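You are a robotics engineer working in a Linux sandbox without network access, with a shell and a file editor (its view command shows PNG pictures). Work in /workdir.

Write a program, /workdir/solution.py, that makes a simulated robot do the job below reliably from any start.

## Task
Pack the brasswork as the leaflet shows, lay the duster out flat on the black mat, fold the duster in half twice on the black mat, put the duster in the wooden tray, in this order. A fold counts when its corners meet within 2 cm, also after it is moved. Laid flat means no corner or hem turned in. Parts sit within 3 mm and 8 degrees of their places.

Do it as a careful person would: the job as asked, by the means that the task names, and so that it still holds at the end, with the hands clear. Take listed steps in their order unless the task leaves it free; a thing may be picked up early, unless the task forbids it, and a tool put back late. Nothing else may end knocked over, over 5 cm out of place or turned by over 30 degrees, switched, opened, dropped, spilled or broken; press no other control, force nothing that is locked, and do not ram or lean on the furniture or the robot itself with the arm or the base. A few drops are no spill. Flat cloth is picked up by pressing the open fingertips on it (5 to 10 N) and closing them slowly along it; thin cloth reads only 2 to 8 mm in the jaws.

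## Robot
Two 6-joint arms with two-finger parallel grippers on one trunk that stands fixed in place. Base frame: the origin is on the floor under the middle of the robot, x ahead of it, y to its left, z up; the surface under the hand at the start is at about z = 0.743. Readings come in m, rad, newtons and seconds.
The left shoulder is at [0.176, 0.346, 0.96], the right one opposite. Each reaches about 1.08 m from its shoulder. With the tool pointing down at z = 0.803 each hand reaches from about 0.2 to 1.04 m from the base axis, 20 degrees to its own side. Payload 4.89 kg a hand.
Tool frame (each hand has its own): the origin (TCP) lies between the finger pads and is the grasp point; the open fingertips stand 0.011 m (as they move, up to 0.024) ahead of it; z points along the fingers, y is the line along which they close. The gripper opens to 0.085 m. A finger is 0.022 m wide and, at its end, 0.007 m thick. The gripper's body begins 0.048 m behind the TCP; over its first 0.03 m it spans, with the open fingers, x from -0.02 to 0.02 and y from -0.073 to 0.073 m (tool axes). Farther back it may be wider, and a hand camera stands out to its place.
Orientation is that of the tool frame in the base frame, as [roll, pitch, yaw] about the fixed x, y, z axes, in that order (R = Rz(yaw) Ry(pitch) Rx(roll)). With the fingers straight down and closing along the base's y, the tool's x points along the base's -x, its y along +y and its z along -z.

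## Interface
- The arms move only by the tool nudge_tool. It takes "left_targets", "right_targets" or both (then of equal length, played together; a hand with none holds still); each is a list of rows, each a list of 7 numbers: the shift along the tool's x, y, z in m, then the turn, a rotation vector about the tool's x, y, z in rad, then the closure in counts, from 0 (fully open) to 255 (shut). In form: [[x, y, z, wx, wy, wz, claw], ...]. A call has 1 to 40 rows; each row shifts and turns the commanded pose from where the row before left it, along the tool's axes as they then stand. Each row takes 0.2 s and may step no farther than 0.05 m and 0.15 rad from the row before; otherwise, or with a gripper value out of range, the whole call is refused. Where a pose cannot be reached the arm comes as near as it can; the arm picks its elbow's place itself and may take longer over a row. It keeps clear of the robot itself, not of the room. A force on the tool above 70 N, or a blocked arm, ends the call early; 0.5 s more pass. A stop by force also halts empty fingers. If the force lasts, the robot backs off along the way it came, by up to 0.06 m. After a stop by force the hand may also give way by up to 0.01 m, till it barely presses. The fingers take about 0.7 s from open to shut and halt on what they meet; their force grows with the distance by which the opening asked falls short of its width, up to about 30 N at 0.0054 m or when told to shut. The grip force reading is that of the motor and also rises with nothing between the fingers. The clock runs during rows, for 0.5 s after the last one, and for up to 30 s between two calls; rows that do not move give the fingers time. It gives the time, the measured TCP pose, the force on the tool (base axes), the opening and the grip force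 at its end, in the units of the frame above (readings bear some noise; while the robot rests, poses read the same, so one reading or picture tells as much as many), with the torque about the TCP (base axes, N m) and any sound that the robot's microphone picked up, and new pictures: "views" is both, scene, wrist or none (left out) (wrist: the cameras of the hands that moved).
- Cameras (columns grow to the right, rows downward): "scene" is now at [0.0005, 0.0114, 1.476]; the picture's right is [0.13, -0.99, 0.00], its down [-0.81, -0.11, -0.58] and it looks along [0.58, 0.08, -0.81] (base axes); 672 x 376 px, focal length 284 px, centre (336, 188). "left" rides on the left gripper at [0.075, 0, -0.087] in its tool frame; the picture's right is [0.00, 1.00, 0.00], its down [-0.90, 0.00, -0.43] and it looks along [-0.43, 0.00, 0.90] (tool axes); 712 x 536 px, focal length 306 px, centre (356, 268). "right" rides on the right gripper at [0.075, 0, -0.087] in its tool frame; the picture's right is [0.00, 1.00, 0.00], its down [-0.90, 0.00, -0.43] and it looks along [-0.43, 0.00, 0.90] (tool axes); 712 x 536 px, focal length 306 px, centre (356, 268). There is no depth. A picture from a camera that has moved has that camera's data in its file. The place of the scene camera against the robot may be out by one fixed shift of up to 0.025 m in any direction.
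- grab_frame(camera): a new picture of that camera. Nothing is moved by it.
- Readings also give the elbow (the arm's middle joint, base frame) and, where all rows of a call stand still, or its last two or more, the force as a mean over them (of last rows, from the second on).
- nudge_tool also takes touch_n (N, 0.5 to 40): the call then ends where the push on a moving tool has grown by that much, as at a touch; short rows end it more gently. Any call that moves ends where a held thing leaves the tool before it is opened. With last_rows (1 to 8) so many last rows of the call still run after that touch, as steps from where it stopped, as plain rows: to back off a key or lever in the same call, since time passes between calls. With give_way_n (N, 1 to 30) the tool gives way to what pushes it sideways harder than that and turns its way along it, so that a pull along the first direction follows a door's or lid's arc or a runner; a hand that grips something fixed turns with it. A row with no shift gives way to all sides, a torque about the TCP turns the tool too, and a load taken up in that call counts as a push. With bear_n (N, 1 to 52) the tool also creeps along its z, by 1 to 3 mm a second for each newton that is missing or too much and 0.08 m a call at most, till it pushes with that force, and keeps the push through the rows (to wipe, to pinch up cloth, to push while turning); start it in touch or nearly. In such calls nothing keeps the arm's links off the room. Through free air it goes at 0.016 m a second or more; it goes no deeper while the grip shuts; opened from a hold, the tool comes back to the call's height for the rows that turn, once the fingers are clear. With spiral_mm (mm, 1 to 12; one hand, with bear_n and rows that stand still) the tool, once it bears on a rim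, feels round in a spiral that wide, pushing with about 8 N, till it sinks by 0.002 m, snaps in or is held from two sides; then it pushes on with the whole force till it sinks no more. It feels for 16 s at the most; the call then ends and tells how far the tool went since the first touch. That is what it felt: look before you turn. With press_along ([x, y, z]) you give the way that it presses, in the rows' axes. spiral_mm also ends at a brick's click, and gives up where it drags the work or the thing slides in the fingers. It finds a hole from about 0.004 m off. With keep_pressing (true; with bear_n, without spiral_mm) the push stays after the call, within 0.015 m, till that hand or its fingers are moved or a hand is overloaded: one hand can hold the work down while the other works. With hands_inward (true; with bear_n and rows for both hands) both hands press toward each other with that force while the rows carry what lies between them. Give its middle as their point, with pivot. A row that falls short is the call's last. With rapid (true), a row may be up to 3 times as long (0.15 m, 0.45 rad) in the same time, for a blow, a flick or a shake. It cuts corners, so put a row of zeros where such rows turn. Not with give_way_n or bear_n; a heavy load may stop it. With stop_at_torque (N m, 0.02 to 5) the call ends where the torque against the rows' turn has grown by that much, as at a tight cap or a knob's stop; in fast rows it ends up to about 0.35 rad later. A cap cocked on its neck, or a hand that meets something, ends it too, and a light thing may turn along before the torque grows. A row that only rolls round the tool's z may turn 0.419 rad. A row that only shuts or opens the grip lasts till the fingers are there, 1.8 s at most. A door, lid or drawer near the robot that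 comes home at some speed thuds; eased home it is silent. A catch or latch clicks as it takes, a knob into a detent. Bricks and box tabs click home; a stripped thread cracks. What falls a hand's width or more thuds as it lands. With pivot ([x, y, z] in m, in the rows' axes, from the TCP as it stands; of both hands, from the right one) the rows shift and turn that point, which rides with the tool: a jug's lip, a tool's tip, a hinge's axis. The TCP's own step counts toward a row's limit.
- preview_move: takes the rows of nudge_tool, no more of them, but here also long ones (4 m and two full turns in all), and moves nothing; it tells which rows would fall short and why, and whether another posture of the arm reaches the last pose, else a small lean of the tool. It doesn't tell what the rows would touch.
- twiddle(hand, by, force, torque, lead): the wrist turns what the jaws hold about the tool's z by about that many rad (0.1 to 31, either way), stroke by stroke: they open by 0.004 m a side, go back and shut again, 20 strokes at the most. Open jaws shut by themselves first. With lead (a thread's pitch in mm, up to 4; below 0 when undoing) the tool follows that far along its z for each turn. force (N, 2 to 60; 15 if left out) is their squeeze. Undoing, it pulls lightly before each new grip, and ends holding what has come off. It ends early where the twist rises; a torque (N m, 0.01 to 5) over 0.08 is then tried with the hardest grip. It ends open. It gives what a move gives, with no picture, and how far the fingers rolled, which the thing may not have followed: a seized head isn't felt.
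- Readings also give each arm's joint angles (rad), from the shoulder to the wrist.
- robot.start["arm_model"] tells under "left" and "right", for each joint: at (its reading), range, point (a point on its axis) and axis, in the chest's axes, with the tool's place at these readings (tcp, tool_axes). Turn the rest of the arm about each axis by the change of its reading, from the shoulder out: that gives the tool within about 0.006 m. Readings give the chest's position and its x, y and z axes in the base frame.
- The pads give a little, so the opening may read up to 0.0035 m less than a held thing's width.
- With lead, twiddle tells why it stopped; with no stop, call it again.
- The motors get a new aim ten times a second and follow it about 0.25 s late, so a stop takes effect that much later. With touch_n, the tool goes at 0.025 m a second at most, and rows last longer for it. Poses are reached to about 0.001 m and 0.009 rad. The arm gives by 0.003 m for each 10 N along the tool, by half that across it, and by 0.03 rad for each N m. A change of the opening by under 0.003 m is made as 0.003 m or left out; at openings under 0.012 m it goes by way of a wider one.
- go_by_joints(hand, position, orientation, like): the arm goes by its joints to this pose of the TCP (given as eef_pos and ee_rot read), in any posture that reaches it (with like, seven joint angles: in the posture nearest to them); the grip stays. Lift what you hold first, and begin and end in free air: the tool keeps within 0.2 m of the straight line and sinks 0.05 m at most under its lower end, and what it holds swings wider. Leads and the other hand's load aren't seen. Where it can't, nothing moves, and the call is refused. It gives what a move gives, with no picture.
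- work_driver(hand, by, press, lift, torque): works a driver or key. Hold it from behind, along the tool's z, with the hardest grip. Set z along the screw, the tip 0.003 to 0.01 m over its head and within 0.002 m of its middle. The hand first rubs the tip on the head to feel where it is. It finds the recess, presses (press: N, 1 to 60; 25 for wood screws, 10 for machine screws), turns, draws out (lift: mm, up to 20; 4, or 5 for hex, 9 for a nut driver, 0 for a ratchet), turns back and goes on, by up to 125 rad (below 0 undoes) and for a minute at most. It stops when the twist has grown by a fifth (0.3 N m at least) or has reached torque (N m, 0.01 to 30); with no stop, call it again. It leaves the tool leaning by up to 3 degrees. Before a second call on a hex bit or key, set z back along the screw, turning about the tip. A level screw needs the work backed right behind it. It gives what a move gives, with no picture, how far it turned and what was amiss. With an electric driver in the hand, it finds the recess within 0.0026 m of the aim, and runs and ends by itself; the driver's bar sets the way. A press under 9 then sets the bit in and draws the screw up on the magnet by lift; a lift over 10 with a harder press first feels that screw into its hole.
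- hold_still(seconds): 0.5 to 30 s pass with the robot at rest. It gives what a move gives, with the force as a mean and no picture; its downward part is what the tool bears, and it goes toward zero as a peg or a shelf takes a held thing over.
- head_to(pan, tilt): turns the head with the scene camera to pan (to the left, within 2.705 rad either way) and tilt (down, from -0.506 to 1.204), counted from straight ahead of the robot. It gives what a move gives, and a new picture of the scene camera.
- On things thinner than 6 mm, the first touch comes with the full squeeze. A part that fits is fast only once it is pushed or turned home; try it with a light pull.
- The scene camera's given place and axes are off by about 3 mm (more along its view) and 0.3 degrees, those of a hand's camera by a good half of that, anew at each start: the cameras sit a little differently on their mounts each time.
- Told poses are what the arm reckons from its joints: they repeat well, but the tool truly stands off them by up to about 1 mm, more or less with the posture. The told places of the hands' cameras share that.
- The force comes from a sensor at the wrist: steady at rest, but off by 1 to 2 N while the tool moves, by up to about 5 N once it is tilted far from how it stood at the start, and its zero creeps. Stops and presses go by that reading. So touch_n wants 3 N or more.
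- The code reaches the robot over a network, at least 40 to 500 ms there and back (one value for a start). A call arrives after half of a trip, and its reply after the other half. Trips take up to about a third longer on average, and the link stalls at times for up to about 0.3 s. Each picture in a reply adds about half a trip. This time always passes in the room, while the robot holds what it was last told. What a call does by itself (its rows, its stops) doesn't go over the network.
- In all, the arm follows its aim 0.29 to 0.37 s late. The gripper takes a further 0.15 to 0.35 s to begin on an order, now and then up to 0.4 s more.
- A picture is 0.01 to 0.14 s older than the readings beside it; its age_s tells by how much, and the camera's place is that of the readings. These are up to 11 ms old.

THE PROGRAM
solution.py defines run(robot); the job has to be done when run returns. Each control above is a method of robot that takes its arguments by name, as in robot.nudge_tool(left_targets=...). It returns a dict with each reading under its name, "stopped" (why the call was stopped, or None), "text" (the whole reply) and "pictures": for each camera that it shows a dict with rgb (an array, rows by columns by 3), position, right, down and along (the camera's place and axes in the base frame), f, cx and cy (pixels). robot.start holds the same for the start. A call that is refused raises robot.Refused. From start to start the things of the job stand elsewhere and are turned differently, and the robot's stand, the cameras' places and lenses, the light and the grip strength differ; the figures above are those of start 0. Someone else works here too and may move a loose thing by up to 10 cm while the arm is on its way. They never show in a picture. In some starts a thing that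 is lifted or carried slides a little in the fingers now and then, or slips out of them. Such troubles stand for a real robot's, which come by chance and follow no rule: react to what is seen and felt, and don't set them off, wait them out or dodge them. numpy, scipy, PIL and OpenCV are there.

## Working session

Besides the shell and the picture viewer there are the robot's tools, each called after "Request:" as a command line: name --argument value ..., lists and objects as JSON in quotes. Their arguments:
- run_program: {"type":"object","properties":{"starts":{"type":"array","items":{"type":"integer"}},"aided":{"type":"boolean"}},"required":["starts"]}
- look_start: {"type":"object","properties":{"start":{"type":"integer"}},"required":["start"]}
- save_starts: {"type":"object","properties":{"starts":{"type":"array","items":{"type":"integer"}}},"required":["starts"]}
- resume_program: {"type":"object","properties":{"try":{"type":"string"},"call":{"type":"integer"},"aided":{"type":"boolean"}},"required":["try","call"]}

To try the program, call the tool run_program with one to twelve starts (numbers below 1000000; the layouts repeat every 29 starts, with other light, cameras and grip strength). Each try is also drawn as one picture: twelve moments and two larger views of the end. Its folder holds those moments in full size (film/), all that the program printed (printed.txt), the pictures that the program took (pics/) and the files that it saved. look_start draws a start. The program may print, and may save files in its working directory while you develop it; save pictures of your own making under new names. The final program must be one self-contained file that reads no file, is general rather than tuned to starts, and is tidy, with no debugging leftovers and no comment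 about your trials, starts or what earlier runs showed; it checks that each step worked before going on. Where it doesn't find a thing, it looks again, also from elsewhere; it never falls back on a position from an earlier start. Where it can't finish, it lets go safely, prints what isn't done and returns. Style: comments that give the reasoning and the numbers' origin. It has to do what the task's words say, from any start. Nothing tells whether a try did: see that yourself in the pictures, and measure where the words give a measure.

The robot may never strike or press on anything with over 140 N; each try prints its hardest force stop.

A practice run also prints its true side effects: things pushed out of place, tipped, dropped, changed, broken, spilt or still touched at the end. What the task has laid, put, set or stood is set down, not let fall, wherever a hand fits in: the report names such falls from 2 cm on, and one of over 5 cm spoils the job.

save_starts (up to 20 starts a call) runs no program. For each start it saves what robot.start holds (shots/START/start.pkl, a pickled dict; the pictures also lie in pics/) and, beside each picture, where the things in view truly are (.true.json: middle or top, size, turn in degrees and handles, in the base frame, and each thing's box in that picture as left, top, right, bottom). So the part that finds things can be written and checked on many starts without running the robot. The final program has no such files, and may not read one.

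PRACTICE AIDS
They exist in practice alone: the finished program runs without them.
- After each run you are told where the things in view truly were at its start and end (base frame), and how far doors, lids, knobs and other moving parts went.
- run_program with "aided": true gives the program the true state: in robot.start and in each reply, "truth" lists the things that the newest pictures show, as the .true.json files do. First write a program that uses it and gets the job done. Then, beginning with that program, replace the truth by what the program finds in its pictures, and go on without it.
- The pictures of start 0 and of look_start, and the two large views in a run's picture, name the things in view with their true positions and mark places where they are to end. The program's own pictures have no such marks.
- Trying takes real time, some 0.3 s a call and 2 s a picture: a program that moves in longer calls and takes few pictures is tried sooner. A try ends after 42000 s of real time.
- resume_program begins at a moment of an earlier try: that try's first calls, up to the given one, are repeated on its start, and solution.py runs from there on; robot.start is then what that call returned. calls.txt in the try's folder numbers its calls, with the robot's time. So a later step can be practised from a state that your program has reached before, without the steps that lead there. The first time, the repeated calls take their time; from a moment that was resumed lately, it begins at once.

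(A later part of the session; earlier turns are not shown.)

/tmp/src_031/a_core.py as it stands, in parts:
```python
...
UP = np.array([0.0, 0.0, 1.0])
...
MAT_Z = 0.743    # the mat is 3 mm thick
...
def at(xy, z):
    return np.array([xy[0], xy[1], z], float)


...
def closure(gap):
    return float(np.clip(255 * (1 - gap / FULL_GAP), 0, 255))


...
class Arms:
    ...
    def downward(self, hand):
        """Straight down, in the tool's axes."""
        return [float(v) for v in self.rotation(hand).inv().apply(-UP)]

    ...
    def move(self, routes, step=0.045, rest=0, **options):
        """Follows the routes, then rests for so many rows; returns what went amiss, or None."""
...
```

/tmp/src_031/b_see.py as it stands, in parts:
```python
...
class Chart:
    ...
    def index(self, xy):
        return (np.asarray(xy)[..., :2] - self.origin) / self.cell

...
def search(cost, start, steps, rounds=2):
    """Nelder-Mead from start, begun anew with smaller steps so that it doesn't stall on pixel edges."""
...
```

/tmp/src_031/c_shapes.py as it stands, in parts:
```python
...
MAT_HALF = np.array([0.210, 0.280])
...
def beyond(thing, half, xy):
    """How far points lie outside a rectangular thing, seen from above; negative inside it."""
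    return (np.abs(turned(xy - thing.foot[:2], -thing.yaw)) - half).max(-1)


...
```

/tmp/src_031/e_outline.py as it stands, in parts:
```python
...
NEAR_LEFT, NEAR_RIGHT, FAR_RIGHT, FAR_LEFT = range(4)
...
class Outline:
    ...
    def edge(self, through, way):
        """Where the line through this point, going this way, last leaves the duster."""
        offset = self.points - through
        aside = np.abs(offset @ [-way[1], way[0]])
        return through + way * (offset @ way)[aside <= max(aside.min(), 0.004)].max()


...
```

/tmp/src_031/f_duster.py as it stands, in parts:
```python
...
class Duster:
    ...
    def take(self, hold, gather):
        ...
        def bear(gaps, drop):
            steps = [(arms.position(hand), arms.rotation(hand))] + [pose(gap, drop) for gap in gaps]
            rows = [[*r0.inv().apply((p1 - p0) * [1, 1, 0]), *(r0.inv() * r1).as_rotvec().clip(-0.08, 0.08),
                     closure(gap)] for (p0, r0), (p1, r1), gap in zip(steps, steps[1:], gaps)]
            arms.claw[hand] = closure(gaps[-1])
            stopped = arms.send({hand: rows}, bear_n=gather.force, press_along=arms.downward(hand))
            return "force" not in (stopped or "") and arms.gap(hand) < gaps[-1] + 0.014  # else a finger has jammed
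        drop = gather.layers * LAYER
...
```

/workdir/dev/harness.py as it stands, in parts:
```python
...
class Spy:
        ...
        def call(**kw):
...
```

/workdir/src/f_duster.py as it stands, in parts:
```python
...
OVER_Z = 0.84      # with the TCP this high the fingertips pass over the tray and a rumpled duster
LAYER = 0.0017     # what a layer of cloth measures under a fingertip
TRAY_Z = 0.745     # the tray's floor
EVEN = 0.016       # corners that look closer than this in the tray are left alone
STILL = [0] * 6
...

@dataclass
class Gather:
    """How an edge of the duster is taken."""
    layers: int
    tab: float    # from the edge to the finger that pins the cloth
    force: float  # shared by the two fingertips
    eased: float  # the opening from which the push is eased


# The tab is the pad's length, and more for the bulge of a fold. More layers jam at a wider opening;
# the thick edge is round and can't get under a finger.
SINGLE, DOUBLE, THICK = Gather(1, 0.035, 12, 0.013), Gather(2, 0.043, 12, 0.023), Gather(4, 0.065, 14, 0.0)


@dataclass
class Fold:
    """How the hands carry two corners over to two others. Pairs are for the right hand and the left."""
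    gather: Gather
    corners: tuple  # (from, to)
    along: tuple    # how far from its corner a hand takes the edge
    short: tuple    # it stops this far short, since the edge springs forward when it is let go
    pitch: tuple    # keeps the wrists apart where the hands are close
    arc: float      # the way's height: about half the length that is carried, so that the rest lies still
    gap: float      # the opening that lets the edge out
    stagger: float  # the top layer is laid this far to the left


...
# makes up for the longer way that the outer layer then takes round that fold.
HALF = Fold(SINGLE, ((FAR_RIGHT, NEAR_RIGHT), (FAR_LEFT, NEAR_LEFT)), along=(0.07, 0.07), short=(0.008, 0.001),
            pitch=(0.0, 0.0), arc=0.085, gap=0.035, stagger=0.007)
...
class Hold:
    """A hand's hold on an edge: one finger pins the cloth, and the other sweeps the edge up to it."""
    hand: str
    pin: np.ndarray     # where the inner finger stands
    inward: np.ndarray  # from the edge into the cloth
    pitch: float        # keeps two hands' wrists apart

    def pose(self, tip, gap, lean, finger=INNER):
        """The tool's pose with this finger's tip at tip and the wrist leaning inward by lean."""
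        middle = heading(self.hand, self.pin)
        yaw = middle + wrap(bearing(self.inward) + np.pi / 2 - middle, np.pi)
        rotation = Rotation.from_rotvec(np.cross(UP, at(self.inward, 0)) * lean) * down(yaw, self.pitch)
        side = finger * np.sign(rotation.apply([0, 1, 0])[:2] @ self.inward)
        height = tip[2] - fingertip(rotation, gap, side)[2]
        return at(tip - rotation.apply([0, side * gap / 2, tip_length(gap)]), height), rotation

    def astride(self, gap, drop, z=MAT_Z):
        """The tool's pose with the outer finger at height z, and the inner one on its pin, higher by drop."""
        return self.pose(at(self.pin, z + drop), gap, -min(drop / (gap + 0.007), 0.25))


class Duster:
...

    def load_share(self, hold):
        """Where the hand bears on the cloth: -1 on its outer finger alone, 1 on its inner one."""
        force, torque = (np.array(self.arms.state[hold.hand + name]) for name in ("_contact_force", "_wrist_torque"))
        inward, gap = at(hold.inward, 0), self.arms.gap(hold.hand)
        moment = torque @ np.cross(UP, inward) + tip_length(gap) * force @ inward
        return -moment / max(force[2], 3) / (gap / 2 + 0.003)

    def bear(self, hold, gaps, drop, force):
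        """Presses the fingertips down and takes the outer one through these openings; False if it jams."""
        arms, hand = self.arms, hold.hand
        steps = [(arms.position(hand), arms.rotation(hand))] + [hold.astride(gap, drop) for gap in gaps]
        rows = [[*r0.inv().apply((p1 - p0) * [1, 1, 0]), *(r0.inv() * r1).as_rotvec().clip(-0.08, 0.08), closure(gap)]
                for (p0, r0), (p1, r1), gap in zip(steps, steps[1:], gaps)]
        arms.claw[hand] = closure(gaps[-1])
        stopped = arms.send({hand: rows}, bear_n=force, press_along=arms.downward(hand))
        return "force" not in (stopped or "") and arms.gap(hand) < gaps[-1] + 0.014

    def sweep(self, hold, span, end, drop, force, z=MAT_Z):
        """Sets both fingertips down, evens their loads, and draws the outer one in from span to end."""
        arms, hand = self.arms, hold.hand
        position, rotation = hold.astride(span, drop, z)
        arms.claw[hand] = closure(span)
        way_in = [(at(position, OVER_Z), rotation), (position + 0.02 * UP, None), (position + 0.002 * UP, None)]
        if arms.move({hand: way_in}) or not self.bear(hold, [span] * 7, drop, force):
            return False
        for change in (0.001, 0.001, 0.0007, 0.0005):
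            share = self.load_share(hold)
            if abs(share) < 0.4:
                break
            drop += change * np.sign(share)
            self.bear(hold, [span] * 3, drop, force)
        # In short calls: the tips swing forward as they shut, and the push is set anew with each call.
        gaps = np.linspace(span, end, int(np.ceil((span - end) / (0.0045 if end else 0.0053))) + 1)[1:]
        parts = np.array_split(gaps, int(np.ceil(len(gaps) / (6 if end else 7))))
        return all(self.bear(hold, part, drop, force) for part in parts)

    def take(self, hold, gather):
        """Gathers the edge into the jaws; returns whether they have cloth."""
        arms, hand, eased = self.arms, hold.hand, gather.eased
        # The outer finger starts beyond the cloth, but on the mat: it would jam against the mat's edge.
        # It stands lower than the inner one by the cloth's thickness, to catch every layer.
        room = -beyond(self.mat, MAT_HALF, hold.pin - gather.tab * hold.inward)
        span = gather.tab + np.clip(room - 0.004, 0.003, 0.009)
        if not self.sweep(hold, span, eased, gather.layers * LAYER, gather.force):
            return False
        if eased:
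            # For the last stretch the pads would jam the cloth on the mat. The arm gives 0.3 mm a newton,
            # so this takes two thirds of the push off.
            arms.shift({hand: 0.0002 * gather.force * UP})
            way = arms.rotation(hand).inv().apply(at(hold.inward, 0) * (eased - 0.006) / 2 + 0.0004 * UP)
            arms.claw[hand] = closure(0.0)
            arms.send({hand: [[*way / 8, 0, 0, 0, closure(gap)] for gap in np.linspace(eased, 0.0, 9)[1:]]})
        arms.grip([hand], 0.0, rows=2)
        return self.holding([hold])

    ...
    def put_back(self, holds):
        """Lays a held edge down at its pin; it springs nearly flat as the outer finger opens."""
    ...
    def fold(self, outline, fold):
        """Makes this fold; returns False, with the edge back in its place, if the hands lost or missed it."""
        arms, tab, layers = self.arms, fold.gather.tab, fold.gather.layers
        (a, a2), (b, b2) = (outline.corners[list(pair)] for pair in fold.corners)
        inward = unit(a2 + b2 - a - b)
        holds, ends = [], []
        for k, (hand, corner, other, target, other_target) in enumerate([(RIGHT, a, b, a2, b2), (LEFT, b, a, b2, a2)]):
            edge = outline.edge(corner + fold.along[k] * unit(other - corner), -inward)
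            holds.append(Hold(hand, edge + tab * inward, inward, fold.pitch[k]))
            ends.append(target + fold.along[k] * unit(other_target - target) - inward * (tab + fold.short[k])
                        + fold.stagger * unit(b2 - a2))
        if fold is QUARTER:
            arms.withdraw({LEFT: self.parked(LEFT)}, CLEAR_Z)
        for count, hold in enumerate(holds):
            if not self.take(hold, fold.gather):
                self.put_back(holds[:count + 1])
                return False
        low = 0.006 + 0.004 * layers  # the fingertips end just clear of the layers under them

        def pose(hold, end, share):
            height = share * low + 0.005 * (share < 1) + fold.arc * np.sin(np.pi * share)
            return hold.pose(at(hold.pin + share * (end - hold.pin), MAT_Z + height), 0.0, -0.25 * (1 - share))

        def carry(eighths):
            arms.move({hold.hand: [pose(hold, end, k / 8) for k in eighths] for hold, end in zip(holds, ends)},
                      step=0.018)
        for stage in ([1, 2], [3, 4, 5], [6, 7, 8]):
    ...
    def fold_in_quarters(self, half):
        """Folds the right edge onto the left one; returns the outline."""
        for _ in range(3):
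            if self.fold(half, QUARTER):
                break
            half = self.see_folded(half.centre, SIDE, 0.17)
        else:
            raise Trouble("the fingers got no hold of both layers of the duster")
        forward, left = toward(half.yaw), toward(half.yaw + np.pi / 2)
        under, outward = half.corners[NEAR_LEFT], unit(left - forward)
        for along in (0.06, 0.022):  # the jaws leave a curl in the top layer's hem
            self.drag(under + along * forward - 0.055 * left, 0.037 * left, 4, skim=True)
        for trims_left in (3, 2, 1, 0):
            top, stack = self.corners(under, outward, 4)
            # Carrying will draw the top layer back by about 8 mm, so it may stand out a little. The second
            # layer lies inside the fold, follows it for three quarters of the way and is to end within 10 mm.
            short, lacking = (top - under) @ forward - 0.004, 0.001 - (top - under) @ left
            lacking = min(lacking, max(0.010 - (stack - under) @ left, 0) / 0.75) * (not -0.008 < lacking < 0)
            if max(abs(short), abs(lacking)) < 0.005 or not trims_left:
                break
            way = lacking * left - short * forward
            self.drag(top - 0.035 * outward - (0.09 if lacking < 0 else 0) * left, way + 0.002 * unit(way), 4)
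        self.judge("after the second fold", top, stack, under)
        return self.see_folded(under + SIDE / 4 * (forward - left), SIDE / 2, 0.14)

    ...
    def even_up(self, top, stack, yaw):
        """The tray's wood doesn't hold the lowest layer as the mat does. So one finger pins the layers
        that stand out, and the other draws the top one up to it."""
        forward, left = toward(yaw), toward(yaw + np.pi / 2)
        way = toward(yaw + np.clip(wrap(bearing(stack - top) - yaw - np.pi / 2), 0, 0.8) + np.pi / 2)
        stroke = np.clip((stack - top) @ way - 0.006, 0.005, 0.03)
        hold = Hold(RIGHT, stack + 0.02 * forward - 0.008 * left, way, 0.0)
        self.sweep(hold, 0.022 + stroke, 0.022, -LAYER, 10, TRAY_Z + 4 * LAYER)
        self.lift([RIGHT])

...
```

```bash
cd /workdir && cat > dev/bal2.py <<'EOF'
import sys,re,numpy as np
which=sys.argv[1]
for D in sys.argv[2:]:
    L=open(D+'/log.txt').read().split('\n')
    if 'FOLD2' not in L: continue
    k=L.index(which); seg=[]; row=[]
    for l in L[k:]:
        if 'nudge' in l: seg.append(l)
        if l.startswith('TAKE'):
            o=[]
            for s in seg:
                if 'bear_n' not in s: continue
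                pa=eval(re.search(r"'press_along': (\[.*?\])",s).group(1)); F=eval(re.search(r'F(\[.*?\])',s).group(1)); gap=float(re.search(r'gap ([\d.]+)',s).group(1))*1000
                n=int(re.search(r'[LR]\[(\d+)\]',s).group(1))
                o.append('%d/%d:%+d'%(abs(pa[1])*1000,gap,F[0 if which=='FLAT' else 1]))
            s=seg[-1]
            row.append(('R' if ' R[' in s else 'L')+' '+' '.join(o)+' >'+s[s.index('gap')+7:][:3]); seg=[]
        if l.startswith(('FOLD ','STOW')): break
    print(D[-3:],'   '.join(row))
EOF
python dev/bal2.py FLAT runs/034* runs/028*; python dev/bal2.py FOLD2 runs/034*; grep -c 'TAKE False\|FOLD False' /dev/null; for d in runs/02[3-8]* runs/034*; do [ -f $d/log.txt ] && sed -n '/^FLAT/,/^FOLD1/p' $d/log.txt | grep -q 'FOLD False' && echo $d; done
```

```text
244 R 36/44:-1 27/27:+9 33/13:+10 >025   L 31/45:+0 24/44:+0 20/23:+0 22/11:+0 >025
245 R 33/45:-1 27/44:-1 22/25:+0 20/12:+0 >026   L 36/44:-1 29/25:+6 36/12:+7 >026
246 R 36/44:-2 27/27:+9 33/11:+10 >024   L 29/45:-1 31/24:+7 39/12:+9 >027
247 R 34/44:-2 31/44:-1 21/26:-2 13/13:+0 >023   L 33/45:-1 29/27:+9 36/14:+10 >023
248 R 32/45:-3 30/27:+8 36/14:+9 >023   L 30/45:+0 29/26:+10 36/13:+9 >023
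249 R 38/45:-4 29/24:+3 41/11:+9 >023   L 33/46:-2 29/25:+1 43/11:+9 >026
250 R 33/45:-2 27/28:+9 33/11:+9 >025   L 34/45:-1 31/45:-1 17/45:-1 26/45:+0 20/27:+0 31/12:+1 >025
251 R 34/45:-2 29/24:+2 43/10:+8 >025   L 36/45:-1 29/25:+7 35/11:+10 >025
252 R 36/45:-1 29/28:+9 38/14:+11 >024   L 31/45:-1 29/44:+0 18/44:+0 26/28:+9 32/14:+10 >024
253 R 34/44:-1 29/44:-1 21/26:+0 25/11:-1 >025   L 31/45:-1 29/44:+0 18/26:+0 20/11:+0 >027
254 R 34/45:+0 27/27:+9 34/14:+10 >024   L 34/45:-1 29/27:+8 31/14:+9 >024
255 R 31/44:+0 25/27:+9 34/12:+8 >025   L 32/45:+0 25/27:+9 34/13:+11 >025
203 R 30/46:-1 29/27:+7 36/14:+10 >024   L 34/45:-1 29/28:+10 33/14:+9 >024
206 R 34/45:-2 29/25:+7 36/13:+9 >023   L 33/44:-1 28/26:+6 36/13:+10 >023
208 R 36/45:-1 31/28:+7 32/11:+11 >023   L 39/46:-3 31/28:+8 33/13:+0 >023
214 R 31/46:-1 32/45:+0 17/26:+0 22/12:+0 >024   L 36/45:-1 27/27:+9 33/11:+11 >024
217 R 34/45:-1 29/45:-1 20/25:+0 18/11:+0 >024   L 38/45:-1 29/28:+10 31/13:+10 >024
218 R 34/44:-1 29/27:+7 35/13:-2 >025   L 31/45:-1 33/27:+8 33/14:+10 >025
219 R 34/46:+0 29/46:+2 39/46:+1 31/45:+2 24/46:+1 17/25:+0 24/12:-1 >040   L 38/46:-4 31/28:+7 31/14:+1 >024
220 R 36/44:-1 28/26:+7 36/12:+9 >024   L 31/44:-1 31/44:-1 20/24:+0 15/11:+0 >024
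222 R 32/45:-1 28/25:+10 36/12:+10 >026   L 34/45:-1 29/25:+9 38/13:+10 >026
224 R 34/45:-1 29/26:+7 33/13:+10 >025   L 31/44:-2 31/44:-1 17/25:+0 19/13:+0 >025
229 R 36/44:-1 26/27:+10 31/13:+9 >025   L 32/45:-1 26/27:+9 36/13:+9 >025
231 R 31/45:-1 27/27:+9 38/10:+9 >024   L 32/45:-1 27/24:+8 39/11:+11 >024
244 R 80/76:-4 69/76:-3 71/75:-2 64/75:-2 48/75:-1 47/36:-13 73/10:-10 >101
245 R 81/76:-3 64/76:-4 67/76:-4 69/76:-3 52/75:-4 45/36:-11 74/10:-10 >102
246 R 81/75:-4 64/75:-4 71/75:-3 59/75:-2 53/75:-3 48/36:-15 74/10:-12 >105
247 R 82/76:-4 64/76:-4 71/76:-4 62/76:-4 52/76:-3 47/39:-15 73/6:-6 >061
248 R 84/77:-3 67/77:-4 66/77:-4 64/76:-3 56/76:-3 43/38:-13 73/10:-11 >106
249 R 76/77:-6 67/77:-6 73/76:-4 60/76:-4 54/76:-4 47/37:-4 90/11:-12 >112
250 R 83/76:-5 66/76:-5 64/76:-4 62/76:-3 57/76:-3 45/36:-13 73/8:-6 >084
251 R 78/76:-4 71/76:-5 69/75:-4 61/76:-4 50/75:-4 47/34:-12 74/6:-10 >068
252 R 84/77:-4 67/77:-4 64/76:-3 64/76:-3 55/77:-4 45/39:-13 69/11:-9 >112
253 R 83/76:-5 64/76:-5 69/76:-5 59/76:-6 50/76:-5 52/36:-14 74/6:-11 >067
254 R 80/77:-6 69/76:-7 66/76:-6 64/76:-6 55/76:-5 41/38:-11 83/4:-12 >048
255 R 79/75:-3 64/75:-3 69/75:-2 62/75:-2 57/75:-3 43/36:-12 73/10:-10 >101
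0
```

```bash
cd /workdir && python - <<'EOF'
import pickle,numpy as np,cv2,re,glob
ims=[]
for D in ['024_start108','024_start89','025_start116','025_start117','025_start137','025_start118','027_start180','027_start182','025_start120','025_start121','025_start124','025_start126','026_start145','026_start148','026_start154','026_start167','027_start175','027_start184','027_start186','027_start198']:
    L=open('runs/'+D+'/log.txt').read().split('\n'); b=L.index('FOLD1')
    l=[l for l in L[b:] if l.startswith('DUSTER note r shut')]
    if not l: print('none',D); continue
    v=int(re.search(r' v(\d+)',l[0]).group(1))
    p=pickle.load(open(f'runs/{D}/v{v:02d}.pkl','rb')); im=np.ascontiguousarray(p['pic']['rgb'][::-1,::-1,::-1][130:450,240:560]); cv2.putText(im,D[:3]+' '+D[9:],(10,30),0,1,(0,0,255),2); ims.append(im)
while len(ims)%5: ims.append(ims[0]*0)
cv2.imwrite('/tmp/m.png',np.vstack([np.hstack(ims[i:i+5]) for i in range(0,len(ims),5)]))
EOF
```

```text
none 027_start180
none 027_start182
none 027_start175
none 027_start184
none 027_start186
none 027_start198
```

View /tmp/m.png

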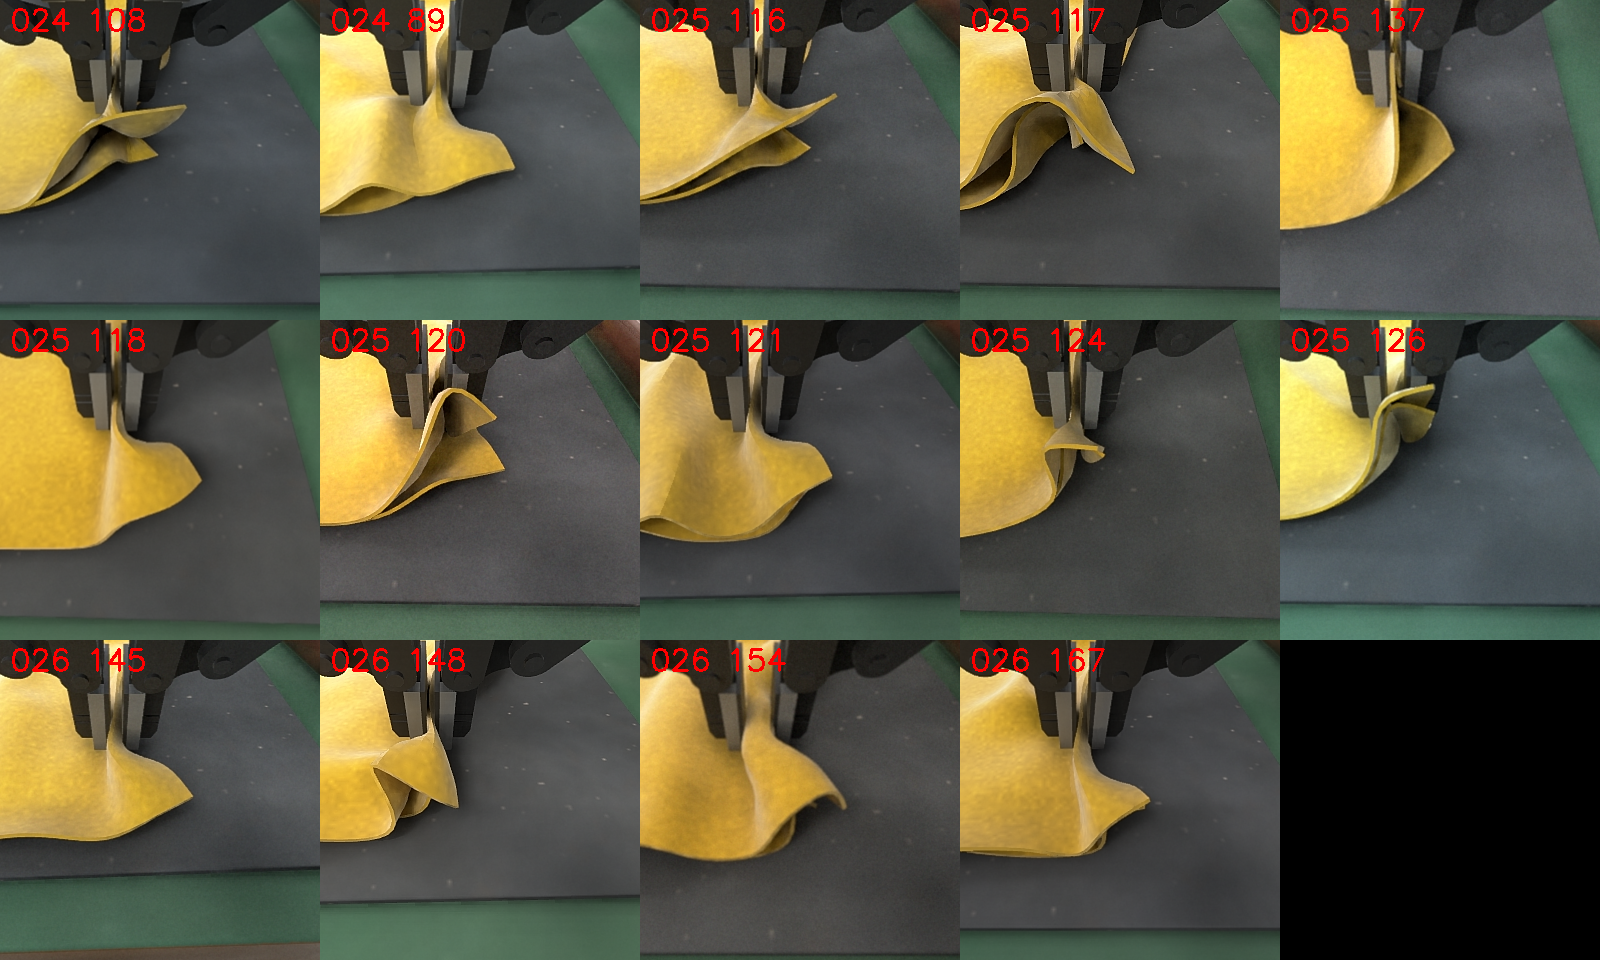

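```bash
cd /workdir && python - <<'EOF'
p='src/f_duster.py'; s=open(p).read()
def rep(a,b):
    global s
    assert s.count(a)==1,(s.count(a),a); s=s.replace(a,b)
a=s.index('@dataclass\nclass Gather:'); b=s.index('@dataclass\nclass Fold:')
s=s[:a]+'''@dataclass
class Gather:
    """How an edge of the duster is taken: the inner finger pins the cloth, the outer one sweeps the edge up to it."""
    tab: float    # from the edge to the pin: the pad's length, and more for the bulge of a fold
    drop: float   # the outer finger stands lower by about the pressed cloth's thickness, so that both bear
    force: float  # shared by the two fingertips
    eased: float  # the opening from which the push is eased; more layers jam sooner, a round edge doesn't
    lead: float   # the pin first draws the top layer in this far, which bares the lower one's edge


SINGLE = Gather(tab=0.035, drop=0.0015, force=12, eased=0.013, lead=0.0)
DOUBLE = Gather(tab=0.043, drop=0.001, force=12, eased=0.023, lead=0.005)
THICK = Gather(tab=0.065, drop=0.0036, force=14, eased=0.0, lead=0.0)


'''+s[b:]
rep('''    gather: Gather
    corners: tuple  # (from, to)
    along: tuple    # how far from its corner a hand takes the edge
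''','''    gather: Gather
    corners: tuple  # (from, to)
    along: tuple    # how far from its corner a hand takes the edge
    deeper: tuple   # where the first fold stands high, the edge looks this much farther out than it is
''')
rep('''    arc: float      # the way's height: about half the length that is carried, so that the rest lies still
''','''    arc: float      # the way's height: about half the length that is carried, so that the rest lies still
    low: float      # the fingertips end at this height, just clear of the layers under them
''')
a=s.index('HALF = Fold('); b=s.index('@dataclass\nclass Hold:')
s=s[:a]+'''HALF = Fold(SINGLE, ((FAR_RIGHT, NEAR_RIGHT), (FAR_LEFT, NEAR_LEFT)), along=(0.07, 0.07), deeper=(0.0, 0.0),
            short=(0.008, 0.001), pitch=(0.0, 0.0), arc=0.085, low=0.01, gap=0.035, stagger=0.007)
QUARTER = Fold(DOUBLE, ((NEAR_RIGHT, NEAR_LEFT), (FAR_RIGHT, FAR_LEFT)), along=(0.06, 0.025), deeper=(0.0, 0.005),
               short=(-0.002, -0.002), pitch=(0.32, -0.26), arc=0.11, low=0.014, gap=0.045, stagger=0.0)


'''+s[b:]
rep('''"""A hand's hold on an edge: one finger pins the cloth, and the other sweeps the edge up to it."""''','''"""Where a hand holds an edge."""''')
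rep('''        return self.pose(at(self.pin, z + drop), gap, -min(drop / (gap + 0.007), 0.25))''','''        return self.pose(at(self.pin, z + drop), gap, -min(drop / (gap + 0.007), 0.25))''')
a=s.index('    def load_share('); b=s.index('    def bear(self')
s=s[:a]+s[b:]
a=s.index('    def sweep(self'); b=s.index('        if eased:\n')
s=s[:a]+'''    def sweep(self, hold, span, gather, z=MAT_Z):
        """Sets both fingertips down span apart, and draws the outer one in as far as the push lasts."""
        arms, hand, end = self.arms, hold.hand, gather.eased
        first = replace(hold, pin=hold.pin - gather.lead * hold.inward)
        position, rotation = first.astride(span, gather.drop, z)
        arms.claw[hand] = closure(span)
        way_in = [(at(position, OVER_Z), rotation), (position + 0.02 * UP, None), (position + 0.002 * UP, None)]
        if arms.move({hand: way_in}) or not (self.bear(first, [span] * 7, gather)
                                             and self.bear(hold, [span] * 3, gather)):
            return False
        # In short calls: the tips swing forward as they shut, and the push is set anew with each call.
        gaps = np.linspace(span, end, int(np.ceil((span - end) / (0.0045 if end else 0.0053))) + 1)[1:]
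        parts = np.array_split(gaps, int(np.ceil(len(gaps) / (6 if end else 7))))
        return all(self.bear(hold, part, gather) for part in parts)

    def take(self, hold, gather):
        """Gathers the edge into the jaws; returns whether they have cloth."""
        arms, hand, eased = self.arms, hold.hand, gather.eased
        # The outer finger starts beyond the cloth, but on the mat: it would jam against the mat's edge.
        room = -beyond(self.mat, MAT_HALF, hold.pin - gather.tab * hold.inward)
        if not self.sweep(hold, gather.tab + np.clip(room - 0.004, 0.003, 0.009), gather):
            return False
'''+s[b:]
rep('def bear(self, hold, gaps, drop, force):','def bear(self, hold, gaps, gather):')
rep('hold.astride(gap, drop) for gap in gaps]','hold.astride(gap, gather.drop) for gap in gaps]')
rep('bear_n=force, press_along=arms.downward(hand))\n        return "force"','bear_n=gather.force, press_along=arms.downward(hand))\n        return "force"')
rep('''        arms, tab, layers = self.arms, fold.gather.tab, fold.gather.layers
''','''        arms, tab, low = self.arms, fold.gather.tab, fold.low
''')
rep('holds.append(Hold(hand, edge + tab * inward, inward, fold.pitch[k]))','holds.append(Hold(hand, edge + (tab + fold.deeper[k]) * inward, inward, fold.pitch[k]))')
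rep('''        for count, hold in enumerate(holds):
            if not self.take(hold, fold.gather):
                self.put_back(holds[:count + 1])
                return False
        low = 0.006 + 0.004 * layers  # the fingertips end just clear of the layers under them
''','''        if not self.take(holds[0], fold.gather):
            self.put_back(holds[:1])
            return False
        if not self.take(holds[1], fold.gather):
            # What is put back lies rumpled. So the first hand keeps its hold while this one tries farther in.
            self.put_back(holds[1:])
            holds[1].pin += 0.008 * inward
            ends[1] -= 0.008 * inward
            if not self.take(holds[1], replace(fold.gather, tab=tab + 0.004, drop=fold.gather.drop + 0.0007)):
                self.put_back(holds)
                return False
''')
rep('''        self.sweep(hold, 0.022 + stroke, 0.022, -LAYER, 10, TRAY_Z + 4 * LAYER)
''','''        self.sweep(hold, 0.022 + stroke, Gather(0.0, -0.0006, 10, 0.022, 0.0), TRAY_Z + 4 * LAYER)
''')
rep('EVEN = 0.016 ','EVEN = 0.018 ')
rep('if max(abs(short), abs(lacking)) < 0.005 or not trims_left:\n                break\n            way = lacking * left - short * forward','if (abs(short) < 0.007 and abs(lacking) < 0.005) or not trims_left:\n                break\n            way = lacking * left - 0.7 * short * forward')
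open(p,'w').write(s)
EOF
python dev/bal2.py FOLD2 runs/034_start248 >/dev/null; for s in 245 246 248 250 252 255; do sed -n '/^EVEN/,/^TIPS/p' runs/034_start$s/log.txt | grep bear_n | python -c "
import sys,re
o=[]
for s in sys.stdin:
    pa=eval(re.search(r\"'press_along': (\[.*?\])\",s).group(1)); F=eval(re.search(r'F(\[.*?\])',s).group(1)); gap=float(re.search(r'gap ([\d.]+)',s).group(1))*1000; n=int(re.search(r'R\[(\d+)\]',s).group(1))
    o.append(('| ' if n==7 else '')+'%d/%d:%+d'%(pa[1]*1000,gap,F[1]))
print($s,' '.join(o))"; done; sed -n '/^EVEN/,/^TIPS/p' runs/034_start248/log.txt | cut -c1-220
```

```text
245 | 40/32:+0 44/32:+1 66/22:+0 | 43/37:+1 38/36:+0 55/19:-1
246 | 40/34:+0 41/34:+0 57/20:+0 | 39/33:+0 48/33:+0 57/33:+1 88/21:+1
248 | 33/37:+0 36/21:+0
250 | 47/30:+0 48/20:-2 | 45/28:+0 46/21:-2
252 | 34/40:+0 34/21:-1 | 43/33:+0 43/22:-2
255 | 47/30:+0 47/20:-3 | 43/31:+0 43/22:-3
EVEN
  #198 nudge_tool  R[13] [ 0.4608 -0.3476  0.7765] F[-0.7, 0.3, 0.3] gap 0.0360 t=355.3
  #199 nudge_tool {'bear_n': 10, 'press_along': [-0.003999989333341866, 0.03358606722593371, 0.999427824394352]} R[7] [ 0.4597 -0.348   0.7717] F[-2.2, 0.7, 9.4] gap 0.0370 t=357.6
  #200 nudge_tool {'bear_n': 10, 'press_along': [0.003999989333341866, 0.036584195064504534, 0.9993225689219748]} R[4] [ 0.458  -0.3417  0.7723] F[-4.5, 0.1, 19.2] gap 0.0215 t=359.3
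  #201 nudge_tool  R[3] [ 0.4569 -0.3414  0.8365] F[-0.4, 0.0, -0.6] gap 0.0211 t=360.8
  #202 preview_move  PREVIEW every row is in reach
  #203 nudge_tool  L[14] [0.5344 0.4009 1.0001] F[0.4, 0.3, 0.5] gap 0.0851 R[14] [ 0.4413 -0.3299  0.8076] F[-0.2, 0.1, 0.6] gap 0.0851 t=365.5
  #204 grab_frame {'camera': 'right'}
TIPS 5 near [ 434. -322.] top [ 436. -328.] stack [ 436. -323.]
```

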